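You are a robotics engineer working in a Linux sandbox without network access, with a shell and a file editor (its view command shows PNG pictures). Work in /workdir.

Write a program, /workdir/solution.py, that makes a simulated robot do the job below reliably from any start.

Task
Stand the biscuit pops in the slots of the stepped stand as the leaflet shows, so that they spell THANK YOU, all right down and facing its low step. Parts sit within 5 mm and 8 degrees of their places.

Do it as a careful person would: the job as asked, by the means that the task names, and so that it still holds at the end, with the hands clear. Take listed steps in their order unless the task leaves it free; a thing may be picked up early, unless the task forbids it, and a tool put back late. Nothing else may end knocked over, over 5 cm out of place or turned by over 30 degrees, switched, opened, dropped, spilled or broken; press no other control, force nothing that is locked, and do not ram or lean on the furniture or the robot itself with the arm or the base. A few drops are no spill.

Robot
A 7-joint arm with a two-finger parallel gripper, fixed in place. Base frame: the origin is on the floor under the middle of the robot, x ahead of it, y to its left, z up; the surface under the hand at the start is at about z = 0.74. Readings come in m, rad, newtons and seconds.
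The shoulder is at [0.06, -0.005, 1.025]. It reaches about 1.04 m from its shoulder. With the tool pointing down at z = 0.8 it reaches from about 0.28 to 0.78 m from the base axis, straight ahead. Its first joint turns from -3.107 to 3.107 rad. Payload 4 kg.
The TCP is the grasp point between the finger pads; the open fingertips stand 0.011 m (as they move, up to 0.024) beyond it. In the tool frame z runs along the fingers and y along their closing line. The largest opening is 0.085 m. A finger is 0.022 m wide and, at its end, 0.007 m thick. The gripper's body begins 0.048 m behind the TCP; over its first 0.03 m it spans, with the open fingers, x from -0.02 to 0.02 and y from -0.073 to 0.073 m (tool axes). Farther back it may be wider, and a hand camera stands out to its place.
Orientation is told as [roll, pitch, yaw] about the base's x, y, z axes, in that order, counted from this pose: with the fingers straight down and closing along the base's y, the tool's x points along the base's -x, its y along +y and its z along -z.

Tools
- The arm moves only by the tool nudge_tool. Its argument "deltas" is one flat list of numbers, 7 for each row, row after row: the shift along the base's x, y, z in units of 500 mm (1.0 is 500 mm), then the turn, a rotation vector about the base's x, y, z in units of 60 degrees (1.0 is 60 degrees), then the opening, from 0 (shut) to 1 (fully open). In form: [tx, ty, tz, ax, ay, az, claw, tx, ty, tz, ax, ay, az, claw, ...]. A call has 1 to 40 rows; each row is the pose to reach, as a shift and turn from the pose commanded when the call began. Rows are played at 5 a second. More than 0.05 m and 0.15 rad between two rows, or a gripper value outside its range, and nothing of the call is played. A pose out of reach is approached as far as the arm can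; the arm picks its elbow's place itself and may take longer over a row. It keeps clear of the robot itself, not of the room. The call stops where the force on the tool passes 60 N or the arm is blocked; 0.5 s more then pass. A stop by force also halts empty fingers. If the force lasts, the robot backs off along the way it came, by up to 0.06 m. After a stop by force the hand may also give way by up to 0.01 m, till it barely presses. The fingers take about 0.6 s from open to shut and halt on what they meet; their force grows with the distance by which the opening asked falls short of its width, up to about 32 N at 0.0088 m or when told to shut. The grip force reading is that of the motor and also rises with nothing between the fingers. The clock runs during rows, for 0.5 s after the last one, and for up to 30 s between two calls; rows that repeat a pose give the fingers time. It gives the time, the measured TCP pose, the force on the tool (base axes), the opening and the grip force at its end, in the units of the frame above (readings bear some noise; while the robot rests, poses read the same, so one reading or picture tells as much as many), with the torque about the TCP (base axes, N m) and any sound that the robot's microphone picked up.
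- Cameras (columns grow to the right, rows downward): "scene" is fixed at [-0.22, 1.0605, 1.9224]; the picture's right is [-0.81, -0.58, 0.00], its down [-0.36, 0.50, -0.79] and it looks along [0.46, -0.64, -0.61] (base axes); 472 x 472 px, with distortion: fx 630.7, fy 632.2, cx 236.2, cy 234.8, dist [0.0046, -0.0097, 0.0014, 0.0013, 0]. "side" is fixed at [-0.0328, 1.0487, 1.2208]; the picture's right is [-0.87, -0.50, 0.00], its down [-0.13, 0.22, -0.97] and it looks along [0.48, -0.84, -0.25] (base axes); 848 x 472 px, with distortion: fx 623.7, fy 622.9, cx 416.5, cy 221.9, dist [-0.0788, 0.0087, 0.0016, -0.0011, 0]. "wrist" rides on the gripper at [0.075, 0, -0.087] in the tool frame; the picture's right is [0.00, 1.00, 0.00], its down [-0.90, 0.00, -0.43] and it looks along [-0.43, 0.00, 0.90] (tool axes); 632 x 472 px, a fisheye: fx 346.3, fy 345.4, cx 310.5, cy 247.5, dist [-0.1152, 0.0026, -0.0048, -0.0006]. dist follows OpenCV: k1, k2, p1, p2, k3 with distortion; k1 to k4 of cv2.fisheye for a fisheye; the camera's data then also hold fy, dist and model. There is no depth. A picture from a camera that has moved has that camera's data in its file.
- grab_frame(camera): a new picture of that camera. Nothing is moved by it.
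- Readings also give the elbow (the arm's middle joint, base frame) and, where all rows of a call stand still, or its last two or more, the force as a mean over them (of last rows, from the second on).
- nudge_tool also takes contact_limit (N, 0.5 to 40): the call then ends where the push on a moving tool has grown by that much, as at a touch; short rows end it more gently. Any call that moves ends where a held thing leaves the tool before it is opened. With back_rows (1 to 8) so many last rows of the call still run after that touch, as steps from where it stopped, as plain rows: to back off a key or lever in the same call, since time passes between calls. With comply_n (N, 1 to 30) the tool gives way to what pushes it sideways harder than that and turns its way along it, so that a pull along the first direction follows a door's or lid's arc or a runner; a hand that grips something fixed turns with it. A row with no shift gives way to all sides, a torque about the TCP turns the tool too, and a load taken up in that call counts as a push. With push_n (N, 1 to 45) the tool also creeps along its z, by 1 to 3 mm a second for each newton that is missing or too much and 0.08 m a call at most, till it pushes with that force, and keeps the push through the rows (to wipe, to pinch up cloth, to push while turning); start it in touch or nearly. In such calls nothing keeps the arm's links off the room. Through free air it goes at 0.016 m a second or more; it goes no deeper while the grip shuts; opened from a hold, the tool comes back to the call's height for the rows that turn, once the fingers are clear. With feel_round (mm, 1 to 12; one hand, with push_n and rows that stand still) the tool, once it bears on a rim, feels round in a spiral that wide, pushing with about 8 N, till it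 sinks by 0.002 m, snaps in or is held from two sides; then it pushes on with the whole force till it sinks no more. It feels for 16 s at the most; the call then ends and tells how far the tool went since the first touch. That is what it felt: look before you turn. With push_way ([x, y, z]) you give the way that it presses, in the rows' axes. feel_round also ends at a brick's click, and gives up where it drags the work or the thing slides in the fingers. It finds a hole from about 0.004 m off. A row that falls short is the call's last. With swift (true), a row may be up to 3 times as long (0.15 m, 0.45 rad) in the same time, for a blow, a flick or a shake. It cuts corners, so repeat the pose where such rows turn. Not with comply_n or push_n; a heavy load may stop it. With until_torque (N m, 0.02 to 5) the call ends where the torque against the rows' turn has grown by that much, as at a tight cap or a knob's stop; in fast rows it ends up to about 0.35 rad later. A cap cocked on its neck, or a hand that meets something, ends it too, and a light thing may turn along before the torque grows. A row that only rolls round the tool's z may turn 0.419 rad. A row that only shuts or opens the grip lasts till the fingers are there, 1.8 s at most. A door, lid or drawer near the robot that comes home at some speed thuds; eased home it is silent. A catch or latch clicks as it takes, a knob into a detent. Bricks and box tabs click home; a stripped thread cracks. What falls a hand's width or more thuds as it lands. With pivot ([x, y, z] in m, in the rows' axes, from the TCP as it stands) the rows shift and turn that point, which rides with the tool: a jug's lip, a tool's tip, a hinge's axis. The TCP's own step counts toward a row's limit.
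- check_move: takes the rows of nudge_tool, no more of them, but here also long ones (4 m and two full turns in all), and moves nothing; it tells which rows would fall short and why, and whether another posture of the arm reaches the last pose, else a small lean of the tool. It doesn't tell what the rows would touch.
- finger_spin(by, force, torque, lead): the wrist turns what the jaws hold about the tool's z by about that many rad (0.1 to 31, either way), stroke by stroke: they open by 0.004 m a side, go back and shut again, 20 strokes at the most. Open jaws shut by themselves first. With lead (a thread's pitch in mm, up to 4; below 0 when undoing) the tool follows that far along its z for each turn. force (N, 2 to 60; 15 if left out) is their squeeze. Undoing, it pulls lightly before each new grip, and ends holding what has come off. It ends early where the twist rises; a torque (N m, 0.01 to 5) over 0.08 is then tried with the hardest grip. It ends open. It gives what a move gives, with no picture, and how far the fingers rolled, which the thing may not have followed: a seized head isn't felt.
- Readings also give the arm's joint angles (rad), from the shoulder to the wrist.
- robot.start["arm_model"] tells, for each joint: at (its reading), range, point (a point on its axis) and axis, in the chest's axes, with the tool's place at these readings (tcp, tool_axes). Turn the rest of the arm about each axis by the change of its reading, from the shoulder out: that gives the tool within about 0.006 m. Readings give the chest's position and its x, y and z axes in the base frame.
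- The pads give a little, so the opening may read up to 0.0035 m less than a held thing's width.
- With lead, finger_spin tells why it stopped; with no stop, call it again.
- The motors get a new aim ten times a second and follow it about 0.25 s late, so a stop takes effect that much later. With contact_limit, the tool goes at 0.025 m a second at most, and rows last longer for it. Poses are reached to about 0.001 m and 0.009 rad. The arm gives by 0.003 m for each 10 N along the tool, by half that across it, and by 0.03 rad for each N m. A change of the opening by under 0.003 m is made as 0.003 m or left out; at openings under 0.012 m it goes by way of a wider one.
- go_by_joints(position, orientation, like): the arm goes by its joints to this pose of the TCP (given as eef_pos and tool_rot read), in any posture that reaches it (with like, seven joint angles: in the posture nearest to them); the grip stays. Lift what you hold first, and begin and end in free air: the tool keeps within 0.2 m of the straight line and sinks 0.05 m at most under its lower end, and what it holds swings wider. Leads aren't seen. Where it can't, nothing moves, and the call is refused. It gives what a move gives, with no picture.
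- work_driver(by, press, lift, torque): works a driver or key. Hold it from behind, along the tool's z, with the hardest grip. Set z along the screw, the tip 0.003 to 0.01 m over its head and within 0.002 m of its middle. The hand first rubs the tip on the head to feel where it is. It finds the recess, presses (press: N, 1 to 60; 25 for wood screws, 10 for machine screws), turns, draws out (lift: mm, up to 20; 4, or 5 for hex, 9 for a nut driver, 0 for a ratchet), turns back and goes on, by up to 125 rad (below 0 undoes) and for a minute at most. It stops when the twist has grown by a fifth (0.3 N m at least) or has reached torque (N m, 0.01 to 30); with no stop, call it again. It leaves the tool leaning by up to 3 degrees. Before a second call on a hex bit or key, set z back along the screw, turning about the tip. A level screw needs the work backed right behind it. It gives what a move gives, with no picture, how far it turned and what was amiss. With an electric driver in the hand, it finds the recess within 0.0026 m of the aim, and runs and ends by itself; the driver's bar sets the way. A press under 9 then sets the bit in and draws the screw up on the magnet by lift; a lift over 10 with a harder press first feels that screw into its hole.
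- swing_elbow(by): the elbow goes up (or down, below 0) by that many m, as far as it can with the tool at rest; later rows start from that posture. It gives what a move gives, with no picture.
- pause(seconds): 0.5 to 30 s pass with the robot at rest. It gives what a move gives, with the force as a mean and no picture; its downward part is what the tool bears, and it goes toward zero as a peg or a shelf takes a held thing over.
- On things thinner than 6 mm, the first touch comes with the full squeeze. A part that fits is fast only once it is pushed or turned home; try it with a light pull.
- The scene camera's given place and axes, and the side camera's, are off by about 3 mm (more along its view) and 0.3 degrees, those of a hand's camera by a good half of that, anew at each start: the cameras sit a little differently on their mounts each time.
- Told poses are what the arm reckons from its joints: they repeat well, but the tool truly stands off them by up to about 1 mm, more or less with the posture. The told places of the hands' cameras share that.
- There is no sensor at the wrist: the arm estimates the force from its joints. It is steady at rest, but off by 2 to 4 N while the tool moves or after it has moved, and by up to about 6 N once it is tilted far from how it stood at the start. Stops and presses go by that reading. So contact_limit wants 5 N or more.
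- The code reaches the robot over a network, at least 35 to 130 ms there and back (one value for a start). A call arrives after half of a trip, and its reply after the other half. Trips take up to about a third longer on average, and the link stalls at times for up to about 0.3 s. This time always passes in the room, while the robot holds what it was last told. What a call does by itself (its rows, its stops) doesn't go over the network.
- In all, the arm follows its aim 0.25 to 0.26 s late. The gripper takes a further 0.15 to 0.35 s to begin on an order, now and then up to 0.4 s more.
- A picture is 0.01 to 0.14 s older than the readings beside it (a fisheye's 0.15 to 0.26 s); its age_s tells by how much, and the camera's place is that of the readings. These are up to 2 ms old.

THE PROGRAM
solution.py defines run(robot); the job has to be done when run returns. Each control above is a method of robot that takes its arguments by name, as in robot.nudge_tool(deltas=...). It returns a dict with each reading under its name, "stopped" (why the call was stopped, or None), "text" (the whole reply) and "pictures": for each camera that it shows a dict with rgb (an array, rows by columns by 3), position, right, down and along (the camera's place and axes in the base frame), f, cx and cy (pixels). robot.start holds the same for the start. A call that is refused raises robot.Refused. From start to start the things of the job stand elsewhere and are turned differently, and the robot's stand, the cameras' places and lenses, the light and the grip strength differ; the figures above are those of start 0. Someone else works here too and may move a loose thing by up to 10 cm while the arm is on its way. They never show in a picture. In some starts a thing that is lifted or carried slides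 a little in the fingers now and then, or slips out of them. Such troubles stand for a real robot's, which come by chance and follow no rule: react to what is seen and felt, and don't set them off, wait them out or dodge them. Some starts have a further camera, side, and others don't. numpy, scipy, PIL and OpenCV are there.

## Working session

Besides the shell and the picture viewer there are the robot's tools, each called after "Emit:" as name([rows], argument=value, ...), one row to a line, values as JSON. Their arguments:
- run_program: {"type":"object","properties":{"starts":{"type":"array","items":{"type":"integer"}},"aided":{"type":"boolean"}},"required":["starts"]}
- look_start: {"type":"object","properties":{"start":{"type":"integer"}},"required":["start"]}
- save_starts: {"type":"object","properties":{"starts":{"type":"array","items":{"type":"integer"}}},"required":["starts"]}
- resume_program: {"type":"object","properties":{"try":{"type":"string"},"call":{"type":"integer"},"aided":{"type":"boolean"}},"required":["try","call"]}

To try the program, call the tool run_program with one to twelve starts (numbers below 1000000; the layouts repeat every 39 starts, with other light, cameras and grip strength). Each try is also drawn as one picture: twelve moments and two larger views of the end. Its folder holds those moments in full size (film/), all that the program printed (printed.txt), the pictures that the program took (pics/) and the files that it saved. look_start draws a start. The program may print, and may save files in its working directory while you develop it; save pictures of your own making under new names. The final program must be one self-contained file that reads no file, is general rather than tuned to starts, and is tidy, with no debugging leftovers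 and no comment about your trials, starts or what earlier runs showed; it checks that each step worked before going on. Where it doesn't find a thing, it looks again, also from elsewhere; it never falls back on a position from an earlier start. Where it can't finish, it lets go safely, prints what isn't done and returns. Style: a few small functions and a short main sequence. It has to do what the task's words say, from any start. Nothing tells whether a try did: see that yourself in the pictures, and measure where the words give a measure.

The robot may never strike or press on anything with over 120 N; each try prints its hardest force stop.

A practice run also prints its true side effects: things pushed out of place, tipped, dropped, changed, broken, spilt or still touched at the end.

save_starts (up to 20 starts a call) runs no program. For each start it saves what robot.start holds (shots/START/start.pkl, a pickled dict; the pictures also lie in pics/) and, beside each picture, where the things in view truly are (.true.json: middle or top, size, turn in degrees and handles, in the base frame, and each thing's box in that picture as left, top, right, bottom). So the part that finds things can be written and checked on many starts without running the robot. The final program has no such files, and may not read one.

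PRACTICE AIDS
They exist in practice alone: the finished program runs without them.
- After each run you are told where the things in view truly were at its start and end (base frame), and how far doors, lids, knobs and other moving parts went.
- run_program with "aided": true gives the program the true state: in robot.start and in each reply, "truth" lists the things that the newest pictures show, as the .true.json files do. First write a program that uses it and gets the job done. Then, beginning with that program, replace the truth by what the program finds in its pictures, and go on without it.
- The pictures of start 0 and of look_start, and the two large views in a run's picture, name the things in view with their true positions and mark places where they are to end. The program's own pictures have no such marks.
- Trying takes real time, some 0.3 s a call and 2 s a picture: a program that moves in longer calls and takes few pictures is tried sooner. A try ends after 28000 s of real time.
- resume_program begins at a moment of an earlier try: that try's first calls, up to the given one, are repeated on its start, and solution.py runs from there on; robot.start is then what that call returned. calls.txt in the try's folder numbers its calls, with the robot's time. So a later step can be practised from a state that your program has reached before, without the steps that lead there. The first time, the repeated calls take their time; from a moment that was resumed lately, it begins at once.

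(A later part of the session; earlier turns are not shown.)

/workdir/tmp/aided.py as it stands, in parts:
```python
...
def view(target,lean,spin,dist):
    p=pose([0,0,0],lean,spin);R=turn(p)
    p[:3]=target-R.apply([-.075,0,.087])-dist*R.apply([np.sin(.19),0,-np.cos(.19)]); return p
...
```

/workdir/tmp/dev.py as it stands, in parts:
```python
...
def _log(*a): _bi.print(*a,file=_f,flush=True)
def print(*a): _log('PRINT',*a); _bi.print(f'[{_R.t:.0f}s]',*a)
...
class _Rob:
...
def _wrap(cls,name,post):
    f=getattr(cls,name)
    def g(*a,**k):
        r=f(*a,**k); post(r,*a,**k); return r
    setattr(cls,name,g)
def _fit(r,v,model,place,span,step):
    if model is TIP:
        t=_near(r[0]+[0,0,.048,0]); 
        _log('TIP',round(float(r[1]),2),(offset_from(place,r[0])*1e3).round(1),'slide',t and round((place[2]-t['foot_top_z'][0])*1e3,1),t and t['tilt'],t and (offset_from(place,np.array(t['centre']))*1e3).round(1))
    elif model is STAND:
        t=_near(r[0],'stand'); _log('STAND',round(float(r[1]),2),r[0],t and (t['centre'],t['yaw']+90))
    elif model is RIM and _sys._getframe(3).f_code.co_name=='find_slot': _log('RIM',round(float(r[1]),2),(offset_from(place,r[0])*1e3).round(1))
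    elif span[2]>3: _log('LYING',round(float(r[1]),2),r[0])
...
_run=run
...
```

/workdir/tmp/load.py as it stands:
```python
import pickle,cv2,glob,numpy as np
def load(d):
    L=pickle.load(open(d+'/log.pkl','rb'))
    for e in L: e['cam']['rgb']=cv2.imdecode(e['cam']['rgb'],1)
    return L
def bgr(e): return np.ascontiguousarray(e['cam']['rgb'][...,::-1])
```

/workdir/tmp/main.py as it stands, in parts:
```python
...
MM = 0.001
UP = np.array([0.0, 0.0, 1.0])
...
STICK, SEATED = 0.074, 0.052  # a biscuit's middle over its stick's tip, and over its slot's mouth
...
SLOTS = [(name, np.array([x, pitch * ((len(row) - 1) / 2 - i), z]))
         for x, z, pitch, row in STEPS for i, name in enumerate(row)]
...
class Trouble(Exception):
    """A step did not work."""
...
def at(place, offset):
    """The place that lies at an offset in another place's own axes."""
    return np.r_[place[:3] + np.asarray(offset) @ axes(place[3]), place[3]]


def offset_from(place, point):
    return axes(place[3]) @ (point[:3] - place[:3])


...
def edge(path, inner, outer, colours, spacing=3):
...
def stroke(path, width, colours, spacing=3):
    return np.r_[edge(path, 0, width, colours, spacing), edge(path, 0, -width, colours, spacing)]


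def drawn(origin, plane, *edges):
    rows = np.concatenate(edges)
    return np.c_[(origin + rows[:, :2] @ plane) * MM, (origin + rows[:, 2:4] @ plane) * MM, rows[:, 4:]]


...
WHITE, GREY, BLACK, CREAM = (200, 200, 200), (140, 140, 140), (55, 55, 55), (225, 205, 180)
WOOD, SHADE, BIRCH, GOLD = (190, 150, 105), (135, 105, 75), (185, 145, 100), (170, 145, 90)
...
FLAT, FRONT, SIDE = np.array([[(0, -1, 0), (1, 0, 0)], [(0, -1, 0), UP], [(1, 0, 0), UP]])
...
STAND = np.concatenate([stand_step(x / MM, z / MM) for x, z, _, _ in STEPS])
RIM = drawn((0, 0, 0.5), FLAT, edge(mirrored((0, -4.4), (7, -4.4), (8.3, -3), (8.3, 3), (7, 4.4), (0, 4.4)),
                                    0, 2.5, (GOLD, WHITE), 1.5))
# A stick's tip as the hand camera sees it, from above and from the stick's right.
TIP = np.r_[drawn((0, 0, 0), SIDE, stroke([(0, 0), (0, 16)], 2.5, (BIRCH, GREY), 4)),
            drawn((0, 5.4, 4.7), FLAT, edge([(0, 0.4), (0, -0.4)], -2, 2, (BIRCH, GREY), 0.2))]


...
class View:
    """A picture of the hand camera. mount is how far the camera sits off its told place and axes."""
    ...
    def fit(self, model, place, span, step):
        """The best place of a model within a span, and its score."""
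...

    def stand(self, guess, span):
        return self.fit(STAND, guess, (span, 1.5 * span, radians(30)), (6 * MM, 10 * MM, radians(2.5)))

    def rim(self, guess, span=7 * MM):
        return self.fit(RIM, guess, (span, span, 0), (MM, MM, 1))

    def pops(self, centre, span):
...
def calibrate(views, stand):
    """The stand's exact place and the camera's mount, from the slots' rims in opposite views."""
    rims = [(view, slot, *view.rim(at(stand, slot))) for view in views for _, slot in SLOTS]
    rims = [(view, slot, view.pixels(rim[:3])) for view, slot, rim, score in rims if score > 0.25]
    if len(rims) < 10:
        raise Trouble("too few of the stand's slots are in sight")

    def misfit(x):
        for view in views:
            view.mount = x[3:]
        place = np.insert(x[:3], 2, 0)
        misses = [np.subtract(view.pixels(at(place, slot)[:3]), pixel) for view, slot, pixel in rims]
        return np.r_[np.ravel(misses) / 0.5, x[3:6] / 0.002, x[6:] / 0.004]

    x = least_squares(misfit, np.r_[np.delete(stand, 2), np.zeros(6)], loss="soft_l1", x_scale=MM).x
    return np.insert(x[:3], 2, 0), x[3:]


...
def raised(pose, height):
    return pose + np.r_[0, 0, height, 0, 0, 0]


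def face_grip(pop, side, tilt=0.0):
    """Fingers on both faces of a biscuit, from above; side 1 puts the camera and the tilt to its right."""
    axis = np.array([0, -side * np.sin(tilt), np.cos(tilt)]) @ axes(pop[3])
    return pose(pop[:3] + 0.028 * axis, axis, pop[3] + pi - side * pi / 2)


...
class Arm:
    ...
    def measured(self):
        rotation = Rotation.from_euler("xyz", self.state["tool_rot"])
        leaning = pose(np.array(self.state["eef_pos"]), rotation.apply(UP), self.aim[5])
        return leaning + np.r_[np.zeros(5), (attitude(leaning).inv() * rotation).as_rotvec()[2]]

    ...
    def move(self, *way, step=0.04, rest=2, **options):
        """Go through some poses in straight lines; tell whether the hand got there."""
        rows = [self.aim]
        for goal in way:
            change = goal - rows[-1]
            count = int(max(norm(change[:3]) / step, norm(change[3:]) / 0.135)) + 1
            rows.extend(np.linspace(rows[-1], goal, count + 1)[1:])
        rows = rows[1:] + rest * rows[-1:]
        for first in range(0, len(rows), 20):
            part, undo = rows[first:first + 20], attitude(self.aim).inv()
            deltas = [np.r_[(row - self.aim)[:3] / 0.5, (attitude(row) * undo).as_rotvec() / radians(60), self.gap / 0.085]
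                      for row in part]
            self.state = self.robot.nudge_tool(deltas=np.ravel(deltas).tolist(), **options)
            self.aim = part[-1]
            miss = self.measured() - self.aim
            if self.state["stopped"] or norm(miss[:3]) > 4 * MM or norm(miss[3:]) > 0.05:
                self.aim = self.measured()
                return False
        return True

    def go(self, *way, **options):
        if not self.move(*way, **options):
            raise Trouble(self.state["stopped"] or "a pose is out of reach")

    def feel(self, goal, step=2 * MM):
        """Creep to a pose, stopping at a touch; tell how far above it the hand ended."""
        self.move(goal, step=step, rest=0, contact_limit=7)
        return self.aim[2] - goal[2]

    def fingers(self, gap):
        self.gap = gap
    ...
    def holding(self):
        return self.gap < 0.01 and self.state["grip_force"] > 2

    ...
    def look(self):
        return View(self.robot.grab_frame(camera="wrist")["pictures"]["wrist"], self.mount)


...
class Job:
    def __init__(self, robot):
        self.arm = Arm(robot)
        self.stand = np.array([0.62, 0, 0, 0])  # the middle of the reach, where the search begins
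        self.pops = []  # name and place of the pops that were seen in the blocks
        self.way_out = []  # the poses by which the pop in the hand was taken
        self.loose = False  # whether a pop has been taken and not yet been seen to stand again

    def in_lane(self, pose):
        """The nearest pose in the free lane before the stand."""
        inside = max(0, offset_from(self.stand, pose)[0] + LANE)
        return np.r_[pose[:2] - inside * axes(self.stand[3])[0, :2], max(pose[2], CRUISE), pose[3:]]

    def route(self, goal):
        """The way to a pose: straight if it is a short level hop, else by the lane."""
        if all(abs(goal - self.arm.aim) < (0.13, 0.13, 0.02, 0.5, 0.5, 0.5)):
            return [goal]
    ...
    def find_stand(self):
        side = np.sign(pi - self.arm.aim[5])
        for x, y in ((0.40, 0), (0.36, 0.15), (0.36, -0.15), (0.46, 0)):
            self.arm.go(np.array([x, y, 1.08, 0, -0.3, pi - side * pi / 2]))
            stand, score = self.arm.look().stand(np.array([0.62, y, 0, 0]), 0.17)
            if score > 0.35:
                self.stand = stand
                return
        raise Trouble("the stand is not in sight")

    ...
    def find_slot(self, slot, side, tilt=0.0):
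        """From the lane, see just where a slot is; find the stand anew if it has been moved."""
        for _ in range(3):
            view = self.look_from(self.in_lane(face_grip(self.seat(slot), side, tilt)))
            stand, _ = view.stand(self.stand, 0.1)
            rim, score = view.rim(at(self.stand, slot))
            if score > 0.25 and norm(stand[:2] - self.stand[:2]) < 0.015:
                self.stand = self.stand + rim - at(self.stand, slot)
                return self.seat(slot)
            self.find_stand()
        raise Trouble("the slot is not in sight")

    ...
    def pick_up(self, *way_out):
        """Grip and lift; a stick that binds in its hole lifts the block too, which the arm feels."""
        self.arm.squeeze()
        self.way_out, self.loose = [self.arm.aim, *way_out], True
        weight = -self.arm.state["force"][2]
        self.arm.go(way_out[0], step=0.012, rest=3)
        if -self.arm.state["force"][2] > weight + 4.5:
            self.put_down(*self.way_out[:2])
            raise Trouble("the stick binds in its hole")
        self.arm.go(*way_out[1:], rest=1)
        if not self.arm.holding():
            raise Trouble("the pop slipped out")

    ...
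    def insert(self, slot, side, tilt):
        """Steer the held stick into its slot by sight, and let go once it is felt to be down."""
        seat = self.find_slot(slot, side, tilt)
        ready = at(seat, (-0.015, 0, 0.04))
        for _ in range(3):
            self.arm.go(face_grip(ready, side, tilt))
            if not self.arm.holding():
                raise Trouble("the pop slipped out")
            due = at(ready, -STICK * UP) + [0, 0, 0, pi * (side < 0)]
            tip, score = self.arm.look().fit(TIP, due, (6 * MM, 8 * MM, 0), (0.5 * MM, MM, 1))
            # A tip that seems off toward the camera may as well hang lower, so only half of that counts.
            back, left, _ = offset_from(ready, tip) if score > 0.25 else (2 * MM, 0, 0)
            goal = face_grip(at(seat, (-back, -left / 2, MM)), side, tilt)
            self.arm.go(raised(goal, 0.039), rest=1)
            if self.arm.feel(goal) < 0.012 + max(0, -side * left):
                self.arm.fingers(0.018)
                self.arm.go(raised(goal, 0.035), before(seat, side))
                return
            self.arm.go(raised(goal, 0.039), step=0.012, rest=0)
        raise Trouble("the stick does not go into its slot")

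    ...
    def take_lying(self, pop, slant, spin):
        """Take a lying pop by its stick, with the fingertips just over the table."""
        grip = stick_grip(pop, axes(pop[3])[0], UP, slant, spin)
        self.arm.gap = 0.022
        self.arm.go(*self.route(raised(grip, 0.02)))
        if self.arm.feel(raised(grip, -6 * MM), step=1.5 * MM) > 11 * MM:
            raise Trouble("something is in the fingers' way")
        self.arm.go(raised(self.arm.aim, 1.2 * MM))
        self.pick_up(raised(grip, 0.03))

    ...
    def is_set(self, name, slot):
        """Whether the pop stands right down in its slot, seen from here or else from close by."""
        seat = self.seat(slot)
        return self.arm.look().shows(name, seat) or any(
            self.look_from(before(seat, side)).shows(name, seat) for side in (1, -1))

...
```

```bash
cd /workdir/tmp && cat > tips.py <<'E'
import re,sys,numpy as np
np.set_printoptions(precision=2,suppress=True,linewidth=200)
R=[]
for d in sys.argv[1:]:
    lines=open(d+'/out.txt').read().split('\n')
    for i,l in enumerate(lines):
        if l.startswith('GRIP'): side,tilt=map(float,l.split()[1:3]); first=True
        if l.startswith('TIP') and first:
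            first=False
            n=[float(x) for x in re.findall(r'-?\d+\.?\d*',l)]
            if len(n)<9: continue
            f=next((float(x.split()[-1]) for x in lines[i:i+6] if x.startswith('FEEL')),np.nan)
            # offsets are in the frame of 'due' (turned by pi for side<0): left<0 is toward the camera
            R.append((n[0],n[1],n[2],n[4],n[5],n[6]*side,n[7],side,tilt,f))
R=np.array(R); print(len(R)); print('score back left slide tilt trueback trueleft side tooltilt feel')
print(np.percentile(R,[0,5,25,50,75,95,100],axis=0))
print(R[(abs(R[:,3])>=2)|(R[:,9]>3)|(abs(R[:,6])>1.6)])
A=np.c_[R[:,3],R[:,6],np.ones(len(R))]; c=np.linalg.lstsq(A,R[:,2],rcond=None)[0]; print('left ~ slide,trueleft,1',c,(R[:,2]-A@c).std())
E
python3 tips.py ../runs/011* ../runs/010_start13 ../runs/010_start26 ../runs/010_start3
```

```text
122
score back left slide tilt trueback trueleft side tooltilt feel
[[ 0.25 -3.7  -6.1  -1.    0.   -1.1  -1.7  -1.    0.    0.  ]
 [ 0.33 -2.9  -3.6   0.    0.   -0.69 -1.39 -1.    0.    0.  ]
 [ 0.44 -2.   -1.68  0.    0.   -0.1  -0.6  -1.    0.    0.  ]
 [ 0.49  0.45  0.8   0.    0.    0.3  -0.2   1.    0.    0.  ]
 [ 0.55  1.8   5.8   1.    1.    0.6   0.3   1.    0.    0.  ]
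 [ 0.65  2.59  7.9   4.    1.95  1.19  1.    1.    9.9  20.09]
 [ 0.73  3.3   9.3   6.    4.    1.7   1.9   1.   20.   21.9 ]]
[[ 0.67 -1.5  -3.4   6.    0.   -0.8  -0.4  -1.    0.    0.  ]
 [ 0.53  0.9  -3.5   5.    1.   -0.   -0.2   1.    0.    0.  ]
 [ 0.52 -3.7   5.9   4.    1.    0.9   0.7  -1.    0.    0.  ]
 [ 0.48  2.6  -6.1   6.    1.    0.4  -0.7   1.    0.    4.3 ]
 [ 0.42  0.7   1.9   4.    0.   -0.5  -0.5   1.    6.    3.5 ]
 [ 0.63 -2.    6.4   0.    0.   -0.5   1.2  -1.    0.   18.7 ]
 [ 0.5  -1.8   7.5   0.    0.   -0.4  -0.4  -1.    0.   19.9 ]
 [ 0.52 -1.3   6.6   1.    0.   -0.3  -0.4  -1.    0.   18.9 ]
 [ 0.49  2.3  -5.2   4.    1.    0.4  -0.2   1.    0.    0.  ]
 [ 0.45 -1.9   7.9  -1.    0.    0.5  -0.2  -1.    0.   20.9 ]
 [ 0.67  0.9  -3.6   6.    0.   -0.8  -0.3   1.    0.    5.7 ]
 [ 0.52 -1.3  -4.5   5.    0.    0.4   0.2  -1.    0.    0.  ]
 [ 0.73 -2.9   3.5   4.    0.    0.3   0.1  -1.    0.    0.  ]
 [ 0.6  -2.    5.2   1.    0.   -0.9  -1.7  -1.    0.    0.  ]
 [ 0.47  1.3  -1.1   0.    0.    0.1   0.3   1.    0.   21.3 ]
 [ 0.45  1.5  -0.4   0.    0.    0.1   0.7   1.    0.   20.8 ]
 [ 0.34  1.2  -0.8   0.    0.    0.5   0.2   1.    0.   21.1 ]
 [ 0.63 -2.6   5.9   2.    4.    0.1   1.   -1.    0.    0.  ]
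 [ 0.57  1.3   0.7   1.    2.    0.1  -0.2   1.    0.   19.1 ]
 [ 0.51  1.2  -0.2   1.    0.    0.4  -0.7   1.    2.   21.9 ]
 [ 0.49  0.6   1.4   0.    0.   -0.2   0.3   1.    2.   20.1 ]
 [ 0.56  1.4   4.6   2.    3.    1.    1.9   1.    4.   21.6 ]
 [ 0.44 -2.3   8.6   0.    0.    0.9   0.1  -1.   20.   16.2 ]
 [ 0.47 -1.6   0.4   0.    0.    0.3  -1.7  -1.    4.    0.  ]]
left ~ slide,trueleft,1 [-0.74  0.75  2.38] 3.890794226792106
```

```bash
cd /workdir && python3 - <<'E'
s=open('tmp/main.py').read()
def rep(a,b):
    global s
    assert s.count(a)==1,(s.count(a),a)
    s=s.replace(a,b)
rep('''# A stick's tip as the hand camera sees it, from above and from the stick's right.
TIP = np.r_[drawn((0, 0, 0), SIDE, stroke([(0, 0), (0, 16)], 2.5, (BIRCH, GREY), 4)),
            drawn((0, 5.4, 4.7), FLAT, edge([(0, 0.4), (0, -0.4)], -2, 2, (BIRCH, GREY), 0.2))]
''','''RIMS = np.concatenate([RIM[::2] + np.r_[slot, slot, 0, 0, 0] for _, slot in SLOTS])
TIP = drawn((0, 0, 0), SIDE, stroke([(0, 0), (0, 16)], 2.5, (BIRCH, GREY), 2))  # a stick's end, edge on
''')
rep('''    def stand(self, guess, span):
        return self.fit(STAND, guess, (span, 1.5 * span, radians(30)), (6 * MM, 10 * MM, radians(2.5)))

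    def rim(self, guess, span=7 * MM):
        return self.fit(RIM, guess, (span, span, 0), (MM, MM, 1))
''','''    def stand(self, guess):
        """The stand's place, roughly from its steps and then from its slots, and the steps' score."""
        rough, score = self.fit(STAND, guess, (0.17, 0.25, radians(30)), (6 * MM, 10 * MM, radians(2.5)))
        return self.slots(rough, 0.07)[0], score

    def slots(self, guess, sideways):
        return self.fit(RIMS, guess, (6 * MM, sideways, radians(2)), (2 * MM, 2 * MM, radians(1)))

    def rim(self, guess, span):
        return self.fit(RIM, guess, (span, span, 0), (MM, MM, 1))
''')
rep("*view.rim(at(stand, slot)))","*view.rim(at(stand, slot), 7 * MM))")
rep(".stand(np.array([0.62, y, 0, 0]), 0.17)",".stand(np.array([0.62, y, 0, 0]))")
rep('''            self.aim = part[-1]
            miss = self.measured() - self.aim
            if self.state["stopped"] or norm(miss[:3]) > 4 * MM or norm(miss[3:]) > 0.05:
                self.aim = self.measured()
                return False
        return True

    def go(self, *way, **options):
        if not self.move(*way, **options):
            raise Trouble(self.state["stopped"] or "a pose is out of reach")

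    def feel(self, goal, step=2 * MM):
        """Creep to a pose, stopping at a touch; tell how far above it the hand ended."""
        self.move(goal, step=step, rest=0, contact_limit=7)
        return self.aim[2] - goal[2]
''','''            self.aim = part[-1]
            if self.state["stopped"] or "out of reach" in self.state["text"]:
                self.aim = self.measured()
                return

    def go(self, *way, **options):
        """Move, and make sure that the hand got there."""
        self.move(*way, **options)
        miss = self.measured() - way[-1]
        if self.state["stopped"] or norm(miss[:3]) > 4 * MM or norm(miss[3:]) > 0.05:
            raise Trouble(self.state["stopped"] or "a pose is out of reach")

    def feel(self, goal, step=2 * MM):
        """Creep to a pose, stopping at a touch; tell how far above it the hand ended."""
        self.move(goal, step=step, rest=0, contact_limit=7)
        return self.measured()[2] - goal[2]
''')
rep('"""Go through some poses in straight lines; tell whether the hand got there."""','"""Go through some poses in straight lines, as far as the hand gets."""')
rep('''            stand, _ = view.stand(self.stand, 0.1)
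            rim, score = view.rim(at(self.stand, slot))
            if score > 0.25 and norm(stand[:2] - self.stand[:2]) < 0.015:
                self.stand = self.stand + rim - at(self.stand, slot)
                return self.seat(slot)
''','''            stand, score = view.slots(self.stand, 6 * MM)
            if score > 0.19:
                self.stand = stand + view.rim(at(stand, slot), 2 * MM)[0] - at(stand, slot)
                return self.seat(slot)
''')
rep("self.arm.go(*way_out[1:], rest=1)","self.arm.go(way_out[-1], rest=1)")
rep('''        """Steer the held stick into its slot by sight, and let go once it is felt to be down."""
        seat = self.find_slot(slot, side, tilt)
        ready = at(seat, (-0.015, 0, 0.04))
        for _ in range(3):
''','''        """Steer the held stick into its slot by sight and touch, and let go once it is felt to be down."""
        seat = self.find_slot(slot, side, tilt)
        ready = at(seat, (-0.015, 0, 0.04))
        for left in (0, 4 * MM, -4 * MM):
''')
rep('''            due = at(ready, -STICK * UP) + [0, 0, 0, pi * (side < 0)]
            tip, score = self.arm.look().fit(TIP, due, (6 * MM, 8 * MM, 0), (0.5 * MM, MM, 1))
            # A tip that seems off toward the camera may as well hang lower, so only half of that counts.
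            back, left, _ = offset_from(ready, tip) if score > 0.25 else (2 * MM, 0, 0)
            goal = face_grip(at(seat, (-back, -left / 2, MM)), side, tilt)
            self.arm.go(raised(goal, 0.039), rest=1)
            if self.arm.feel(goal) < 0.012 + max(0, -side * left):
''','''            due = at(ready, (1.5 * MM, 0, -STICK))
            tip, score = self.arm.look().fit(TIP, due, (4 * MM, 0, 0), (0.5 * MM, 1, 1))
            back = offset_from(ready, tip if score > 0.25 else due)[0]
            goal = face_grip(at(seat, (-back, left, MM)), side, tilt)
            self.arm.go(raised(goal, 0.039), rest=1)
            if self.arm.feel(goal) < 0.014:
''')
rep('''        if self.arm.feel(raised(grip, -6 * MM), step=1.5 * MM) > 11 * MM:
            raise Trouble("something is in the fingers' way")
        self.arm.go(raised(self.arm.aim, 1.2 * MM))
''','''        touch = self.arm.feel(raised(grip, -6 * MM), step=1.5 * MM) - 6 * MM
        if touch > 5 * MM:
            raise Trouble("something is in the fingers' way")
        self.arm.go(raised(grip, touch + 1.2 * MM))
''')
rep('''        self.loose = False
        for _ in range(4):
            try:
                ways = (self.rescue, self.fetch) if self.loose else (self.fetch, self.rescue)
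                if not any(way(name, slot) for way in ways):
                    print(f"{name}: no such pop is in sight")
                    return
                if self.is_set(name, slot):
                    return
''','''        """Bring a pop into a slot, trying again until it is seen to stand there."""
        self.loose = False
        for attempt in range(5):
            try:
                if attempt and self.is_set(name, slot):
                    return
                ways = (self.rescue, self.fetch) if self.loose else (self.fetch, self.rescue)
                if not any(way(name, slot) for way in ways):
                    print(f"{name}: no such pop is in sight")
                    return
''')
open('tmp/main.py','w').write(s)
d=open('tmp/dev.py').read()
d=d.replace("    elif model is RIM and","    elif model is RIMS: _log('RIMS',round(float(r[1]),2),(offset_from(place,r[0])*1e3).round(1),round(np.degrees(r[0][3]-place[3]),1))\n    elif model is RIM and")
open('tmp/dev.py','w').write(d)
E
cd tmp && cat > t6.py <<'E'
from ev import *
import main_v1 as old
R=[]
for r in sorted(glob.glob('/workdir/runs/01[01]*')):
    for e in load(r):
        if not e['tag'].startswith('insert'): continue
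        v=View(e['cam'],e['mount']); st=e['state']
        rot=Rotation.from_euler('xyz',st['tool_rot']); c=np.array(st['eef_pos'])-0.028*rot.apply(UP)
        ready=np.r_[c,e['stand'][3]]; side=1 if offset_from(ready,np.array(e['cam']['position']))[1]<0 else -1
        a,s1=v.fit(old.TIP,at(ready,-STICK*UP)+[0,0,0,pi*(side<0)],(6*MM,8*MM,0),(.5*MM,MM,1))
        b,s2=v.fit(TIP,at(ready,(1.5*MM,0,-STICK)),(4*MM,0,0),(.5*MM,1,1))
        R.append((s1,s2,offset_from(ready,a)[0]*1e3,offset_from(ready,b)[0]*1e3))
R=np.array(R); R=np.c_[R,R[:,3]-R[:,2]]; print(len(R)); print(np.percentile(R,[0,2,10,50,90,98,100],axis=0))
E
python3 t6.py
```

```text
166
[[ 0.24  0.19 -0.09 -0.69 -4.44]
 [ 0.29  0.34  0.57  0.11 -0.86]
 [ 0.35  0.45  1.02  0.94 -0.39]
 [ 0.48  0.66  1.91  2.    0.  ]
 [ 0.61  0.79  3.03  2.84  0.34]
 [ 0.67  0.85  3.55  3.28  0.53]
 [ 0.73  0.89  4.19  3.44  1.63]]
```

```bash
cd /workdir && sed -i 's/tip if score > 0.25 else due/tip if score > 0.3 else due/' tmp/main.py && cat > tmp/inj.py <<'E'

# ---- injected drops ----
class _Inj: left=None; rng=None; which=(); tried=set(); far=(0.05,0.55)
_nt=_Rob.nudge_tool
def _nudge(s,**k):
    D=np.array(k['deltas']).reshape(-1,7)
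    if _Inj.left is not None and _J.arm.holding() and 'contact_limit' not in k:
        cum=np.cumsum(norm(np.diff(np.r_[np.zeros((1,3)),D[:,:3]*.5],axis=0),axis=1))
        if cum[-1]>_Inj.left:
            i=int(np.argmax(cum>_Inj.left)); _Inj.left=None
            D=np.r_[D,D[-1:],D[-1:],D[-1:]][:i+3]; g=D[0,6]; D[i:,6]=0.25
            D=np.r_[D,D[-1:],D[-1:],D[-1:],D[-1:],D[-1:]]; D[-4:,6]=g
            o=dict(_nt(s,deltas=D.ravel().tolist())); o['stopped']='INJECTED DROP at '+str(np.round(o['eef_pos'],2)); return o
        _Inj.left-=cum[-1]
    return _nt(s,**k)
_Rob.nudge_tool=_nudge
_fill=Job.fill
def _fill2(j,name,slot):
    k=[i for i,(n,s) in enumerate(SLOTS) if s is slot][0]
    _Inj.left=_Inj.rng.uniform(*_Inj.far) if k in _Inj.which else None
    _log('=== FILL',k,name,_Inj.left); _fill(j,name,slot)
Job.fill=_fill2
def _fl(r,j,name):
    T=[(t['name'][:8],t['centre'],t['yaw'],t['tilt']) for t in _R.truth if 'biscuit' in t['name'] and t['tilt']>8]
    _log('FOUND',name,r,T); print('found',name,r and (np.round(r[0][:2],3).tolist(),round(np.degrees(r[0][3])),r[1]),T if not r else '')
_wrap(Job,'find_lying',_fl)
def _dev(robot):
    _Inj.rng=np.random.default_rng(int(abs(sum(robot.start['joint angles']))*1e4)+SEED)
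    _Inj.which=set(_Inj.rng.choice(13,NDROP,replace=False).tolist())
    _run(robot)
SEED,NDROP=0,4
E
cat tmp/main.py tmp/dev.py tmp/inj.py > solution.py
```

```text
(no output)
```

Emit:
run_program(starts=[4,105], aided=true)

```text
start 4: the program ran to its end; ended at 989 s after 466 calls; force stops 0; side effects: pp heart8 broken; picture: runs/013_start4/film.png
truly, at the start (base frame, m): stepped stand middle [0.601, 0.098, 0.795], turned -95.0 degrees; teddy biscuit pop middle [0.631, 0.42, 0.794], turned -89.0 degrees; flower biscuit pop middle [0.652, -0.267, 0.793], turned -90.0 degrees; teddy biscuit pop middle [0.575, -0.18, 0.794], turned -90.0 degrees; letter t biscuit pop middle [0.554, 0.389, 0.794], turned -89.0 degrees; letter h biscuit pop middle [0.632, 0.304, 0.794], turned -89.0 degrees; letter a biscuit pop middle [0.651, -0.151, 0.794], turned -90.0 degrees; letter n biscuit pop middle [0.575, -0.238, 0.794], turned -90.0 degrees; letter k biscuit pop middle [0.629, 0.478, 0.794], turned -89.0 degrees; heart biscuit pop middle [0.555, 0.447, 0.793], turned -89.0 degrees; letter y biscuit pop middle [0.575, -0.122, 0.794], turned -90.0 degrees; letter o biscuit pop middle [0.631, 0.362, 0.794], turned -89.0 degrees; letter u biscuit pop middle [0.555, 0.331, 0.794], turned -89.0 degrees; heart biscuit pop middle [0.651, -0.209, 0.793], turned -90.0 degrees; waiting block middle [0.616, -0.195, 0.754], turned -90.0 degrees
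truly, at the end (base frame, m): stepped stand middle [0.601, 0.098, 0.795], turned -95.0 degrees; teddy biscuit pop middle [0.644, 0.013, 0.876], turned -95.0 degrees; flower biscuit pop middle [0.648, 0.094, 0.875], turned -95.0 degrees; teddy biscuit pop middle [0.655, 0.174, 0.876], turned -95.0 degrees; letter t biscuit pop middle [0.607, 0.206, 0.836], turned -95.0 degrees; letter h biscuit pop middle [0.602, 0.153, 0.836], turned -95.0 degrees; letter a biscuit pop middle [0.597, 0.099, 0.836], turned -95.0 degrees; letter n biscuit pop middle [0.592, 0.044, 0.836], turned -95.0 degrees; letter k biscuit pop middle [0.587, -0.009, 0.836], turned -95.0 degrees; heart biscuit pop middle [0.544, -0.004, 0.795], turned 85.0 degrees; letter y biscuit pop middle [0.552, 0.157, 0.796], turned -95.0 degrees; letter o biscuit pop middle [0.547, 0.104, 0.796], turned -95.0 degrees; letter u biscuit pop middle [0.542, 0.049, 0.796], turned -95.0 degrees; heart biscuit pop middle [0.558, 0.211, 0.795], turned -95.0 degrees; waiting block middle [0.616, -0.195, 0.754], turned -90.0 degrees
[226s] N: INJECTED DROP at [ 0.55 -0.24  0.95]
[290s] found N ([0.438, -0.242], -165, False) 
[529s] U: INJECTED DROP at [0.49 0.17 0.96]
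[556s] found U ([0.468, -0.015], 110, False) 
[683s] heart: INJECTED DROP at [0.47 0.   0.96]
[708s] found heart ([0.398, 0.001], -126, False) 
[786s] heart: something is in the fingers' way
[897s] found heart None []
[954s] heart: no such pop is in sight
[978s] Not in place: heart

start 105: the program ran to its end; ended at 1746 s after 807 calls; force stops 0; side effects: none; picture: runs/013_start105/film.png
truly, at the start (base frame, m): stepped stand middle [0.6, 0.046, 0.795], turned -98.0 degrees; teddy biscuit pop middle [0.634, 0.358, 0.794], turned -103.0 degrees; flower biscuit pop middle [0.628, -0.32, 0.793], turned -92.0 degrees; teddy biscuit pop middle [0.555, -0.23, 0.794], turned -92.0 degrees; letter t biscuit pop middle [0.552, 0.347, 0.794], turned -103.0 degrees; letter h biscuit pop middle [0.607, 0.245, 0.794], turned -103.0 degrees; letter a biscuit pop middle [0.631, -0.204, 0.794], turned -92.0 degrees; letter n biscuit pop middle [0.552, -0.288, 0.794], turned -92.0 degrees; letter k biscuit pop middle [0.646, 0.415, 0.794], turned -103.0 degrees; heart biscuit pop middle [0.566, 0.403, 0.793], turned -103.0 degrees; letter y biscuit pop middle [0.556, -0.172, 0.794], turned -92.0 degrees; letter o biscuit pop middle [0.62, 0.302, 0.794], turned -103.0 degrees; letter u biscuit pop middle [0.54, 0.29, 0.794], turned -103.0 degrees; heart biscuit pop middle [0.63, -0.262, 0.793], turned -92.0 degrees; waiting block middle [0.595, -0.246, 0.754], turned -92.0 degrees; pop display leaflet middle [0.85, 0.064, 0.873], turned -88.0 degrees
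truly, at the end (base frame, m): stepped stand middle [0.602, 0.047, 0.795], turned -98.0 degrees; teddy biscuit pop middle [0.636, -0.04, 0.876], turned -98.0 degrees; flower biscuit pop middle [0.648, 0.04, 0.875], turned -98.0 degrees; teddy biscuit pop middle [0.663, 0.118, 0.876], turned -98.0 degrees; letter t biscuit pop middle [0.625, 0.152, 0.855], turned -94.0 degrees; letter h biscuit pop middle [0.606, 0.1, 0.836], turned -98.0 degrees; letter a biscuit pop middle [0.605, 0.047, 0.836], turned 82.0 degrees; letter n biscuit pop middle [0.59, -0.006, 0.836], turned -98.0 degrees; letter k biscuit pop middle [0.582, -0.06, 0.836], turned -98.0 degrees; heart biscuit pop middle [0.533, -0.052, 0.795], turned -98.0 degrees; letter y biscuit pop middle [0.556, 0.108, 0.796], turned -98.0 degrees; letter o biscuit pop middle [0.548, 0.055, 0.796], turned -98.0 degrees; letter u biscuit pop middle [0.54, 0.001, 0.796], turned -98.0 degrees; heart biscuit pop middle [0.571, 0.161, 0.795], turned 82.0 degrees; waiting block middle [0.595, -0.246, 0.754], turned -92.0 degrees
[98s] flower: INJECTED DROP at [ 0.44 -0.26  0.96]
[165s] found flower ([0.373, -0.291], 176, False) 
[334s] T: INJECTED DROP at [0.6  0.15 0.93]
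[422s] found T None [('letter t', [0.621, 0.153, 0.855], -96.0, 90)]
[480s] T: no such pop is in sight
[549s] A: INJECTED DROP at [ 0.6  -0.2   0.96]
[611s] found A ([0.448, -0.246], 84, False) 
[705s] A: something is in the fingers' way
[797s] found A None [('letter t', [0.621, 0.153, 0.855], -96.0, 90)]
[856s] A: no such pop is in sight
[954s] heart: INJECTED DROP at [ 0.5  -0.25  0.95]
[1042s] found heart ([0.402, -0.236], 176, False) 
[1133s] heart: something is in the fingers' way
[1231s] found heart None [('letter t', [0.622, 0.153, 0.855], -95.0, 90)]
[1288s] heart: the stick does not go into its slot
[1372s] heart: the stick does not go into its slot
[1469s] found heart None [('letter t', [0.625, 0.152, 0.855], -95.0, 90)]
[1524s] heart: the stick does not go into its slot
[1740s] Not in place: T, A, heart
```

```bash
cd /workdir && n=$(grep -n "=== FILL 12" runs/013_start4/out.txt | cut -d: -f1); sed -n "$((n+10)),$((n+82))p" runs/013_start4/out.txt | sed 's/ T \[[^]]*\]//; s/the force on the tool changed.*//' | cut -c1-210
```

```text
  #340 t677.1 move 6 p [0.5552, 0.4472, 0.8835] F [1.8, 0.4, -0.8] o 0.0088 25.5 j [0.73, 1.01, -0.01, 0.73, 0.01, 1.4, -2.29]  
  #341 t678.3 move 3 p [0.5247, 0.4466, 0.9555] F [1.3, -0.3, 0.0] o 0.0088 26.2 j [0.76, 0.9, -0.0, 0.73, 0.0, 1.5, -2.32]  
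  #342 t683.2 move 20 p [0.471, 0.0025, 0.9555] F [0.9, -0.2, -0.8] o 0.0072 0.0 j [0.08, 0.34, 0.1, 1.76, -0.04, 1.05, -1.63]  THUD
PRINT heart: INJECTED DROP at [0.47 0.   0.96]
  #343 t684.8 move 3 p [0.471, 0.0025, 0.9555] F [0.9, -0.2, -0.7] o 0.0224 0.1 j [0.08, 0.34, 0.1, 1.76, -0.04, 1.05, -1.63]  
  #344 t686.0 move 3 p [0.4708, 0.0024, 0.9907] F [-0.1, -0.9, 0.4] o 0.0224 0.1 j [0.08, 0.3, 0.1, 1.69, -0.03, 1.16, -1.63]  
  #345 t688.3 move 9 p [0.4193, -0.0, 1.0795] F [0.7, -0.8, -0.9] o 0.0224 0.1 j [0.08, 0.11, 0.09, 1.63, -0.01, 1.39, -1.56]  
  #346 t689.5 joints [0.4195, -0.0, 1.0799] None
  #347 PIC 72 is_set fill
POPS (0.006, 0.003)
  #348 t692.3 move 11 p [0.4312, 0.0067, 0.8854] F [0.9, -0.1, 0.1] o 0.0224 0.1 j [-0.07, 0.37, -0.1, 1.99, 0.05, 0.78, -1.72]  
  #349 PIC 73 look_from <genexpr>
POPS (0.006, 0.003)
  #350 t697.0 move 20 p [0.4313, 0.0067, 0.9551] F [0.5, -1.1, -0.1] o 0.0224 0.1 j [-0.4, 0.3, -0.53, 1.86, 0.18, 1.03, 0.36]  
  #351 t700.0 move 12 p [0.4313, 0.0064, 0.8848] F [0.1, -1.2, 0.2] o 0.0224 0.0 j [-0.46, 0.45, -0.65, 1.98, 0.37, 0.83, 1.09]  
  #352 PIC 74 look_from <genexpr>
POPS (0.006, 0.003)
  #353 t702.4 move 9 p [0.4004, 0.0003, 0.9976] F [1.1, -0.7, -0.7] o 0.0224 0.3 j [-0.67, 0.2, -0.8, 1.86, 0.17, 1.14, 1.39]  
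  #354 PIC 75 look_from find_lying
LYING 0.33 [0.4535 0.0743 0.74   0.9163]
LYING 0.57 [ 0.3971 -0.0002  0.74   -2.1991]
  #355 t708.3 move 9 p [0.3971, -0.0002, 0.8978] F [1.3, -0.2, -1.5] o 0.0224 0.1 j [-0.56, 0.36, -0.71, 2.06, 0.33, 0.83, 1.23]  
  #356 PIC 76 look_from look_down
LYING 0.35 [ 0.3911 -0.0122  0.74   -2.1729]
LYING 0.62 [ 0.3976  0.001   0.74   -2.1926]
FOUND heart (array([ 0.3976,  0.001 ,  0.74  , -2.1926]), False) [('heart bi', [0.413, 0.022, 0.744], -36.0, 90)]
PRINT found heart ([0.398, 0.001], -126, False) 
  #357 t712.1 move 15 p [0.4282, 0.0433, 0.7839] F [1.0, 0.2, -1.3] o 0.0224 0.0 j [-0.18, 0.63, -0.41, 2.09, 0.5, 0.52, 0.36]  
  #358 t716.0 move 18 p [0.4283, 0.0432, 0.764] F [1.6, -0.4, -0.4] o 0.0224 0.1 j [-0.15, 0.68, -0.37, 2.1, 0.53, 0.46, 0.33] stopped in row 17: 
FEEL take_lying 6.0
  #359 t717.2 move 3 p [0.4283, 0.0432, 0.7653] F [0.0, -0.2, 0.0] o 0.0224 0.0 j [-0.14, 0.67, -0.36, 2.1, 0.53, 0.46, 0.32]  
  #360 t718.7 move 3 p [0.4283, 0.0432, 0.7653] F [1.0, 0.3, -0.8] o 0.0092 8.9 j [-0.14, 0.67, -0.36, 2.1, 0.53, 0.46, 0.31]  
  #361 t720.1 move 3 p [0.4283, 0.0432, 0.7652] F [1.0, 0.2, -0.9] o 0.0085 26.3 j [-0.14, 0.67, -0.36, 2.1, 0.53, 0.46, 0.31]  
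  #362 t721.9 move 6 p [0.4276, 0.0436, 0.7939] F [0.7, -0.9, -1.4] o 0.0085 26.1 j [-0.18, 0.61, -0.42, 2.09, 0.48, 0.54, 0.36]  
  #363 t722.8 move 2 p [0.4276, 0.0436, 0.7938] F [0.9, -0.9, -1.4] o 0.0085 26.5 j [-0.18, 0.61, -0.42, 2.09, 0.48, 0.54, 0.36]  
  #364 t727.0 move 18 p [0.3798, 0.0517, 0.784] F [1.4, -1.0, -0.6] o 0.0085 26.0 j [-0.18, 0.59, -0.46, 2.24, 0.63, 0.44, 0.78]  
  #365 t729.5 move 10 p [0.3799, 0.0519, 0.7651] F [1.5, -0.6, 0.6] o 0.0085 26.7 j [-0.13, 0.63, -0.39, 2.25, 0.68, 0.37, 0.73]  
FEEL put_down 0.1
  #366 t731.1 move 3 p [0.3799, 0.0519, 0.7651] F [1.6, -0.2, -0.4] o 0.0224 0.0 j [-0.13, 0.63, -0.39, 2.25, 0.68, 0.37, 0.73]  
  #367 t732.2 move 3 p [0.3799, 0.0519, 0.7841] F [0.1, -0.6, -0.9] o 0.0224 0.1 j [-0.18, 0.59, -0.46, 2.24, 0.63, 0.44, 0.78]  
  #368 t735.2 move 12 p [0.4703, 0.0024, 0.9548] F [0.1, -0.7, 0.6] o 0.0224 0.1 j [-0.49, 0.42, -0.7, 1.74, 0.31, 1.08, 1.17]  
  #369 PIC 77 look_from find_slot
RIMS 0.31 [0.8 0.4 0. ] -0.2
RIM 0.41 [0. 0. 0.]
  #370 t737.8 move 10 p [0.3795, 0.0003, 0.8978] F [1.6, -0.5, -0.3] o 0.0224 0.0 j [-0.6, 0.33, -0.75, 2.12, 0.31, 0.8, 1.23]  
  #371 PIC 78 look_from look_down
LYING 0.33 [ 0.382  -0.0125  0.74    4.7386]
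LYING 0.62 [0.3803 0.0008 0.74   4.7124]
  #372 t742.2 move 18 p [0.3805, 0.0288, 0.783] F [2.0, 0.3, -0.7] o 0.0224 0.1 j [-1.11, 1.14, -0.74, 2.02, -0.19, 0.71, 2.29]  
  #373 t746.1 move 18 p [0.3805, 0.0284, 0.7632] F [1.8, -1.2, -0.9] o 0.0224 0.0 j [-1.1, 1.19, -0.72, 2.01, -0.17, 0.69, 2.3] stopped in row 17: 
FEEL take_lying 6.4
  #374 t747.3 move 3 p [0.3802, 0.0286, 0.7644] F [1.9, -0.2, -1.7] o 0.0224 0.0 j [-1.11, 1.19, -0.72, 2.01, -0.17, 0.69, 2.31]  
  #375 t748.9 move 3 p [0.3802, 0.0286, 0.7643] F [1.9, -0.2, -1.6] o 0.0085 29.4 j [-1.11, 1.19, -0.72, 2.01, -0.17, 0.69, 2.31]  
  #376 t750.6 move 6 p [0.3803, 0.0286, 0.7923] F [1.5, -0.6, -2.1] o 0.0085 28.7 j [-1.13, 1.12, -0.76, 2.02, -0.19, 0.72, 2.28]  
  #377 t751.6 move 2 p [0.3803, 0.0287, 0.7922] F [1.6, -0.5, -2.1] o 0.0085 29.1 j [-1.13, 1.12, -0.76, 2.02, -0.19, 0.72, 2.28]  
  #378 t756.5 move 20 p [0.4705, 0.0033, 0.9545] F [3.4, -0.9, 0.5] o 0.0085 28.5 j [-0.36, 0.09, -0.47, 2.35, 0.94, 0.19, 2.05]  
  #379 t759.5 move 7 p [0.5246, -0.0017, 0.8286] F [2.3, -1.6, 0.0] o 0.0085 28.1 j [-0.39, 0.62, -0.58, 2.35, 2.35, 0.55, 0.74]  
  #380 t763.0 move 15 p [0.5242, -0.0022, 0.8001] F [0.9, -0.3, 0.0] o 0.0085 28.6 j [-0.39, 0.73, -0.6, 2.37, 2.43, 0.65, 0.69]  
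FEEL rescue -0.3
  #381 t764.6 move 3 p [0.5242, -0.0022, 0.8002] F [2.0, -0.4, -1.1] o 0.0224 0.0 j [-0.39, 0.73, -0.6, 2.37, 2.43, 0.65, 0.69]  
  #382 t766.0 move 4 p [0.4849, 0.0023, 0.8576] F [2.7, -0.6, -1.1] o 0.0224 0.1 j [-0.41, 0.48, -0.62, 2.45, 2.3, 0.5, 0.74]  
  #383 t767.1 move 3 p [0.4849, 0.0022, 0.8573] F [2.7, -0.7, -1.1] o 0.0224 0.1 j [-0.41, 0.48, -0.62, 2.45, 2.3, 0.5, 0.74]  
  #384 t768.3 move 3 p [0.4842, 0.0018, 0.8925] F [1.3, -1.6, -0.4] o 0.0224 0.0 j [-0.33, 0.32, -0.48, 2.41, 2.14, 0.3, 0.87]  
  #385 t774.1 move 20 p [0.4463, 0.002, 1.0152] F [1.8, -0.3, -0.2] o 0.0224 0.1 j [-0.42, 0.03, -0.47, 1.99, 0.09, 0.81, 0.7]  
  #386 t778.7 move 20 p [0.4197, 0.0004, 1.0793] F [1.2, -1.5, -1.6] o 0.0224 0.1 j [-0.25, 0.13, -0.28, 1.62, 0.04, 1.4, -1.61]  
  #387 t779.7 move 2 p [0.4197, 0.0003, 1.0791] F [1.0, -1.4, -1.6] o 0.0224 0.1 j [-0.25, 0.13, -0.28, 1.62, 0.04, 1.4, -1.61]  
  #388 t780.9 joints [0.42, 0.0002, 1.0804] None
GRIP -1 0.0
  #389 t783.9 move 12 p [0.5407, -0.0041, 0.8845] F [0.8, -1.2, -0.8] o 0.0224 0.1 j [-0.05, 0.57, -0.06, 1.63, 0.04, 0.94, -1.7]  
  #390 t786.0 move 8 p [0.5417, -0.0041, 0.862] F [1.0, -0.8, 4.1] o 0.0224 0.1 j [-0.06, 0.6, -0.08, 1.66, 0.06, 0.88, -1.71] stopped in row 8: 
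FEEL transfer 12.0
PRINT heart: something is in the fingers' way
  #391 t787.2 move 3 p [0.5414, -0.0041, 0.8618] F [-0.2, -0.5, 0.9] o 0.0224 0.1 j [-0.06, 0.6, -0.08, 1.66, 0.06, 0.88, -1.71]  
```

```bash
cd /workdir && grep -A4 'FEEL take_lying' runs/013_start*/out.txt | grep -o 'start[0-9]*\|#[0-9]* \|o 0.00[0-9]* [0-9.]*' | tr '\n' ' ' | sed 's/start[0-9]* #[0-9]*  start/start/g' | fold -w 220; echo; cp solution.py tmp/sol_keep.py; printf 'def run(robot):\n    pass\n' > solution.py
```

```text
start105 start105 #77  o 0.0092 5.8 start105 #78  o 0.0092 13.8 start105 #79  o 0.0092 13.5 start105 start105 #95  o 0.0092 13.3 start105 #96  o 0.0092 13.2 start105 #97  o 0.0092 13.5 start105 start105 #276  o 0.0092 4.
1 start105 #277  o 0.0092 13.4 start105 #278  o 0.0092 13.5 start105 start105 #295  o 0.0092 13.2 start105 #296  o 0.0092 12.8 start105 #297  o 0.0092 12.9 start105 start105 #458  o 0.0092 5.2 start105 #459  o 0.0092 13.
3 start105 #460  o 0.0092 13.9 start105 start105 #476  o 0.0092 12.9 start105 #477  o 0.0092 12.8 start105 #478  o 0.0092 13.1 start4 start4 #150  o 0.0092 9.4 start4 #151  o 0.0088 27.5 start4 #152  o 0.0088 27.7 start4
 start4 #166  o 0.0088 27.8 start4 #167  o 0.0088 28.4 start4 #168  o 0.0088 28.4 start4 start4 #290  o 0.0088 25.6 start4 #291  o 0.0088 26.1 start4 #292  o 0.0088 25.6 start4 start4 #305  o 0.0088 27.0 start4 #306  o 0
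.0088 27.0 start4 #307  o 0.0088 27.2 start4 start4 #360  o 0.0092 8.9 start4 #361  o 0.0085 26.3 start4 #362  o 0.0085 26.1 start4 start4 #375  o 0.0085 29.4 start4 #376  o 0.0085 28.7 start4 #377  o 0.0085 29.1 
```

Emit:
resume_program(try="013_start4", call=388, aided=true)

```text
start 4: the program ran to its end; ended at 781 s after 0 calls; force stops 0; side effects: pp heart8 broken; picture: runs/014_start4/film.png
truly, at the start (base frame, m): stepped stand middle [0.601, 0.098, 0.795], turned -95.0 degrees; teddy biscuit pop middle [0.631, 0.42, 0.794], turned -89.0 degrees; flower biscuit pop middle [0.652, -0.267, 0.793], turned -90.0 degrees; teddy biscuit pop middle [0.575, -0.18, 0.794], turned -90.0 degrees; letter t biscuit pop middle [0.554, 0.389, 0.794], turned -89.0 degrees; letter h biscuit pop middle [0.632, 0.304, 0.794], turned -89.0 degrees; letter a biscuit pop middle [0.651, -0.151, 0.794], turned -90.0 degrees; letter n biscuit pop middle [0.575, -0.238, 0.794], turned -90.0 degrees; letter k biscuit pop middle [0.629, 0.478, 0.794], turned -89.0 degrees; heart biscuit pop middle [0.555, 0.447, 0.793], turned -89.0 degrees; letter y biscuit pop middle [0.575, -0.122, 0.794], turned -90.0 degrees; letter o biscuit pop middle [0.631, 0.362, 0.794], turned -89.0 degrees; letter u biscuit pop middle [0.555, 0.331, 0.794], turned -89.0 degrees; heart biscuit pop middle [0.651, -0.209, 0.793], turned -90.0 degrees; waiting block middle [0.616, -0.195, 0.754], turned -90.0 degrees
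truly, at the end (base frame, m): stepped stand middle [0.601, 0.098, 0.795], turned -95.0 degrees; teddy biscuit pop middle [0.644, 0.013, 0.876], turned -95.0 degrees; flower biscuit pop middle [0.648, 0.094, 0.875], turned -95.0 degrees; teddy biscuit pop middle [0.655, 0.174, 0.876], turned -95.0 degrees; letter t biscuit pop middle [0.607, 0.206, 0.836], turned -95.0 degrees; letter h biscuit pop middle [0.602, 0.153, 0.836], turned -95.0 degrees; letter a biscuit pop middle [0.597, 0.099, 0.836], turned -95.0 degrees; letter n biscuit pop middle [0.592, 0.044, 0.836], turned -95.0 degrees; letter k biscuit pop middle [0.587, -0.009, 0.836], turned -95.0 degrees; heart biscuit pop middle [0.544, -0.004, 0.795], turned 85.0 degrees; letter y biscuit pop middle [0.552, 0.157, 0.796], turned -95.0 degrees; letter o biscuit pop middle [0.547, 0.104, 0.796], turned -95.0 degrees; letter u biscuit pop middle [0.542, 0.049, 0.796], turned -95.0 degrees; heart biscuit pop middle [0.558, 0.211, 0.795], turned -95.0 degrees; waiting block middle [0.616, -0.195, 0.754], turned -90.0 degrees
```

Emit:
resume_program(try="013_start4", call=374, aided=true)

```text
start 4: the program ran to its end; ended at 747 s after 0 calls; force stops 0; side effects: none; picture: runs/015_start4/film.png
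truly, at the start (base frame, m): stepped stand middle [0.601, 0.098, 0.795], turned -95.0 degrees; teddy biscuit pop middle [0.631, 0.42, 0.794], turned -89.0 degrees; flower biscuit pop middle [0.652, -0.267, 0.793], turned -90.0 degrees; teddy biscuit pop middle [0.575, -0.18, 0.794], turned -90.0 degrees; letter t biscuit pop middle [0.554, 0.389, 0.794], turned -89.0 degrees; letter h biscuit pop middle [0.632, 0.304, 0.794], turned -89.0 degrees; letter a biscuit pop middle [0.651, -0.151, 0.794], turned -90.0 degrees; letter n biscuit pop middle [0.575, -0.238, 0.794], turned -90.0 degrees; letter k biscuit pop middle [0.629, 0.478, 0.794], turned -89.0 degrees; heart biscuit pop middle [0.555, 0.447, 0.793], turned -89.0 degrees; letter y biscuit pop middle [0.575, -0.122, 0.794], turned -90.0 degrees; letter o biscuit pop middle [0.631, 0.362, 0.794], turned -89.0 degrees; letter u biscuit pop middle [0.555, 0.331, 0.794], turned -89.0 degrees; heart biscuit pop middle [0.651, -0.209, 0.793], turned -90.0 degrees; waiting block middle [0.616, -0.195, 0.754], turned -90.0 degrees
truly, at the end (base frame, m): stepped stand middle [0.601, 0.098, 0.795], turned -95.0 degrees; teddy biscuit pop middle [0.644, 0.013, 0.876], turned -95.0 degrees; flower biscuit pop middle [0.648, 0.094, 0.875], turned -95.0 degrees; teddy biscuit pop middle [0.655, 0.174, 0.876], turned -95.0 degrees; letter t biscuit pop middle [0.607, 0.206, 0.836], turned -95.0 degrees; letter h biscuit pop middle [0.602, 0.153, 0.836], turned -95.0 degrees; letter a biscuit pop middle [0.597, 0.099, 0.836], turned -95.0 degrees; letter n biscuit pop middle [0.593, 0.044, 0.836], turned -95.0 degrees; letter k biscuit pop middle [0.587, -0.009, 0.836], turned -95.0 degrees; heart biscuit pop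 middle [0.38, 0.026, 0.744], turned 0.0 degrees; letter y biscuit pop middle [0.552, 0.157, 0.796], turned -95.0 degrees; letter o biscuit pop middle [0.547, 0.104, 0.796], turned -95.0 degrees; letter u biscuit pop middle [0.542, 0.049, 0.796], turned -95.0 degrees; heart biscuit pop middle [0.558, 0.211, 0.795], turned -95.0 degrees; waiting block middle [0.616, -0.195, 0.754], turned -90.0 degrees; drying block middle [0.596, 0.39, 0.754], turned -89.0 degrees
```

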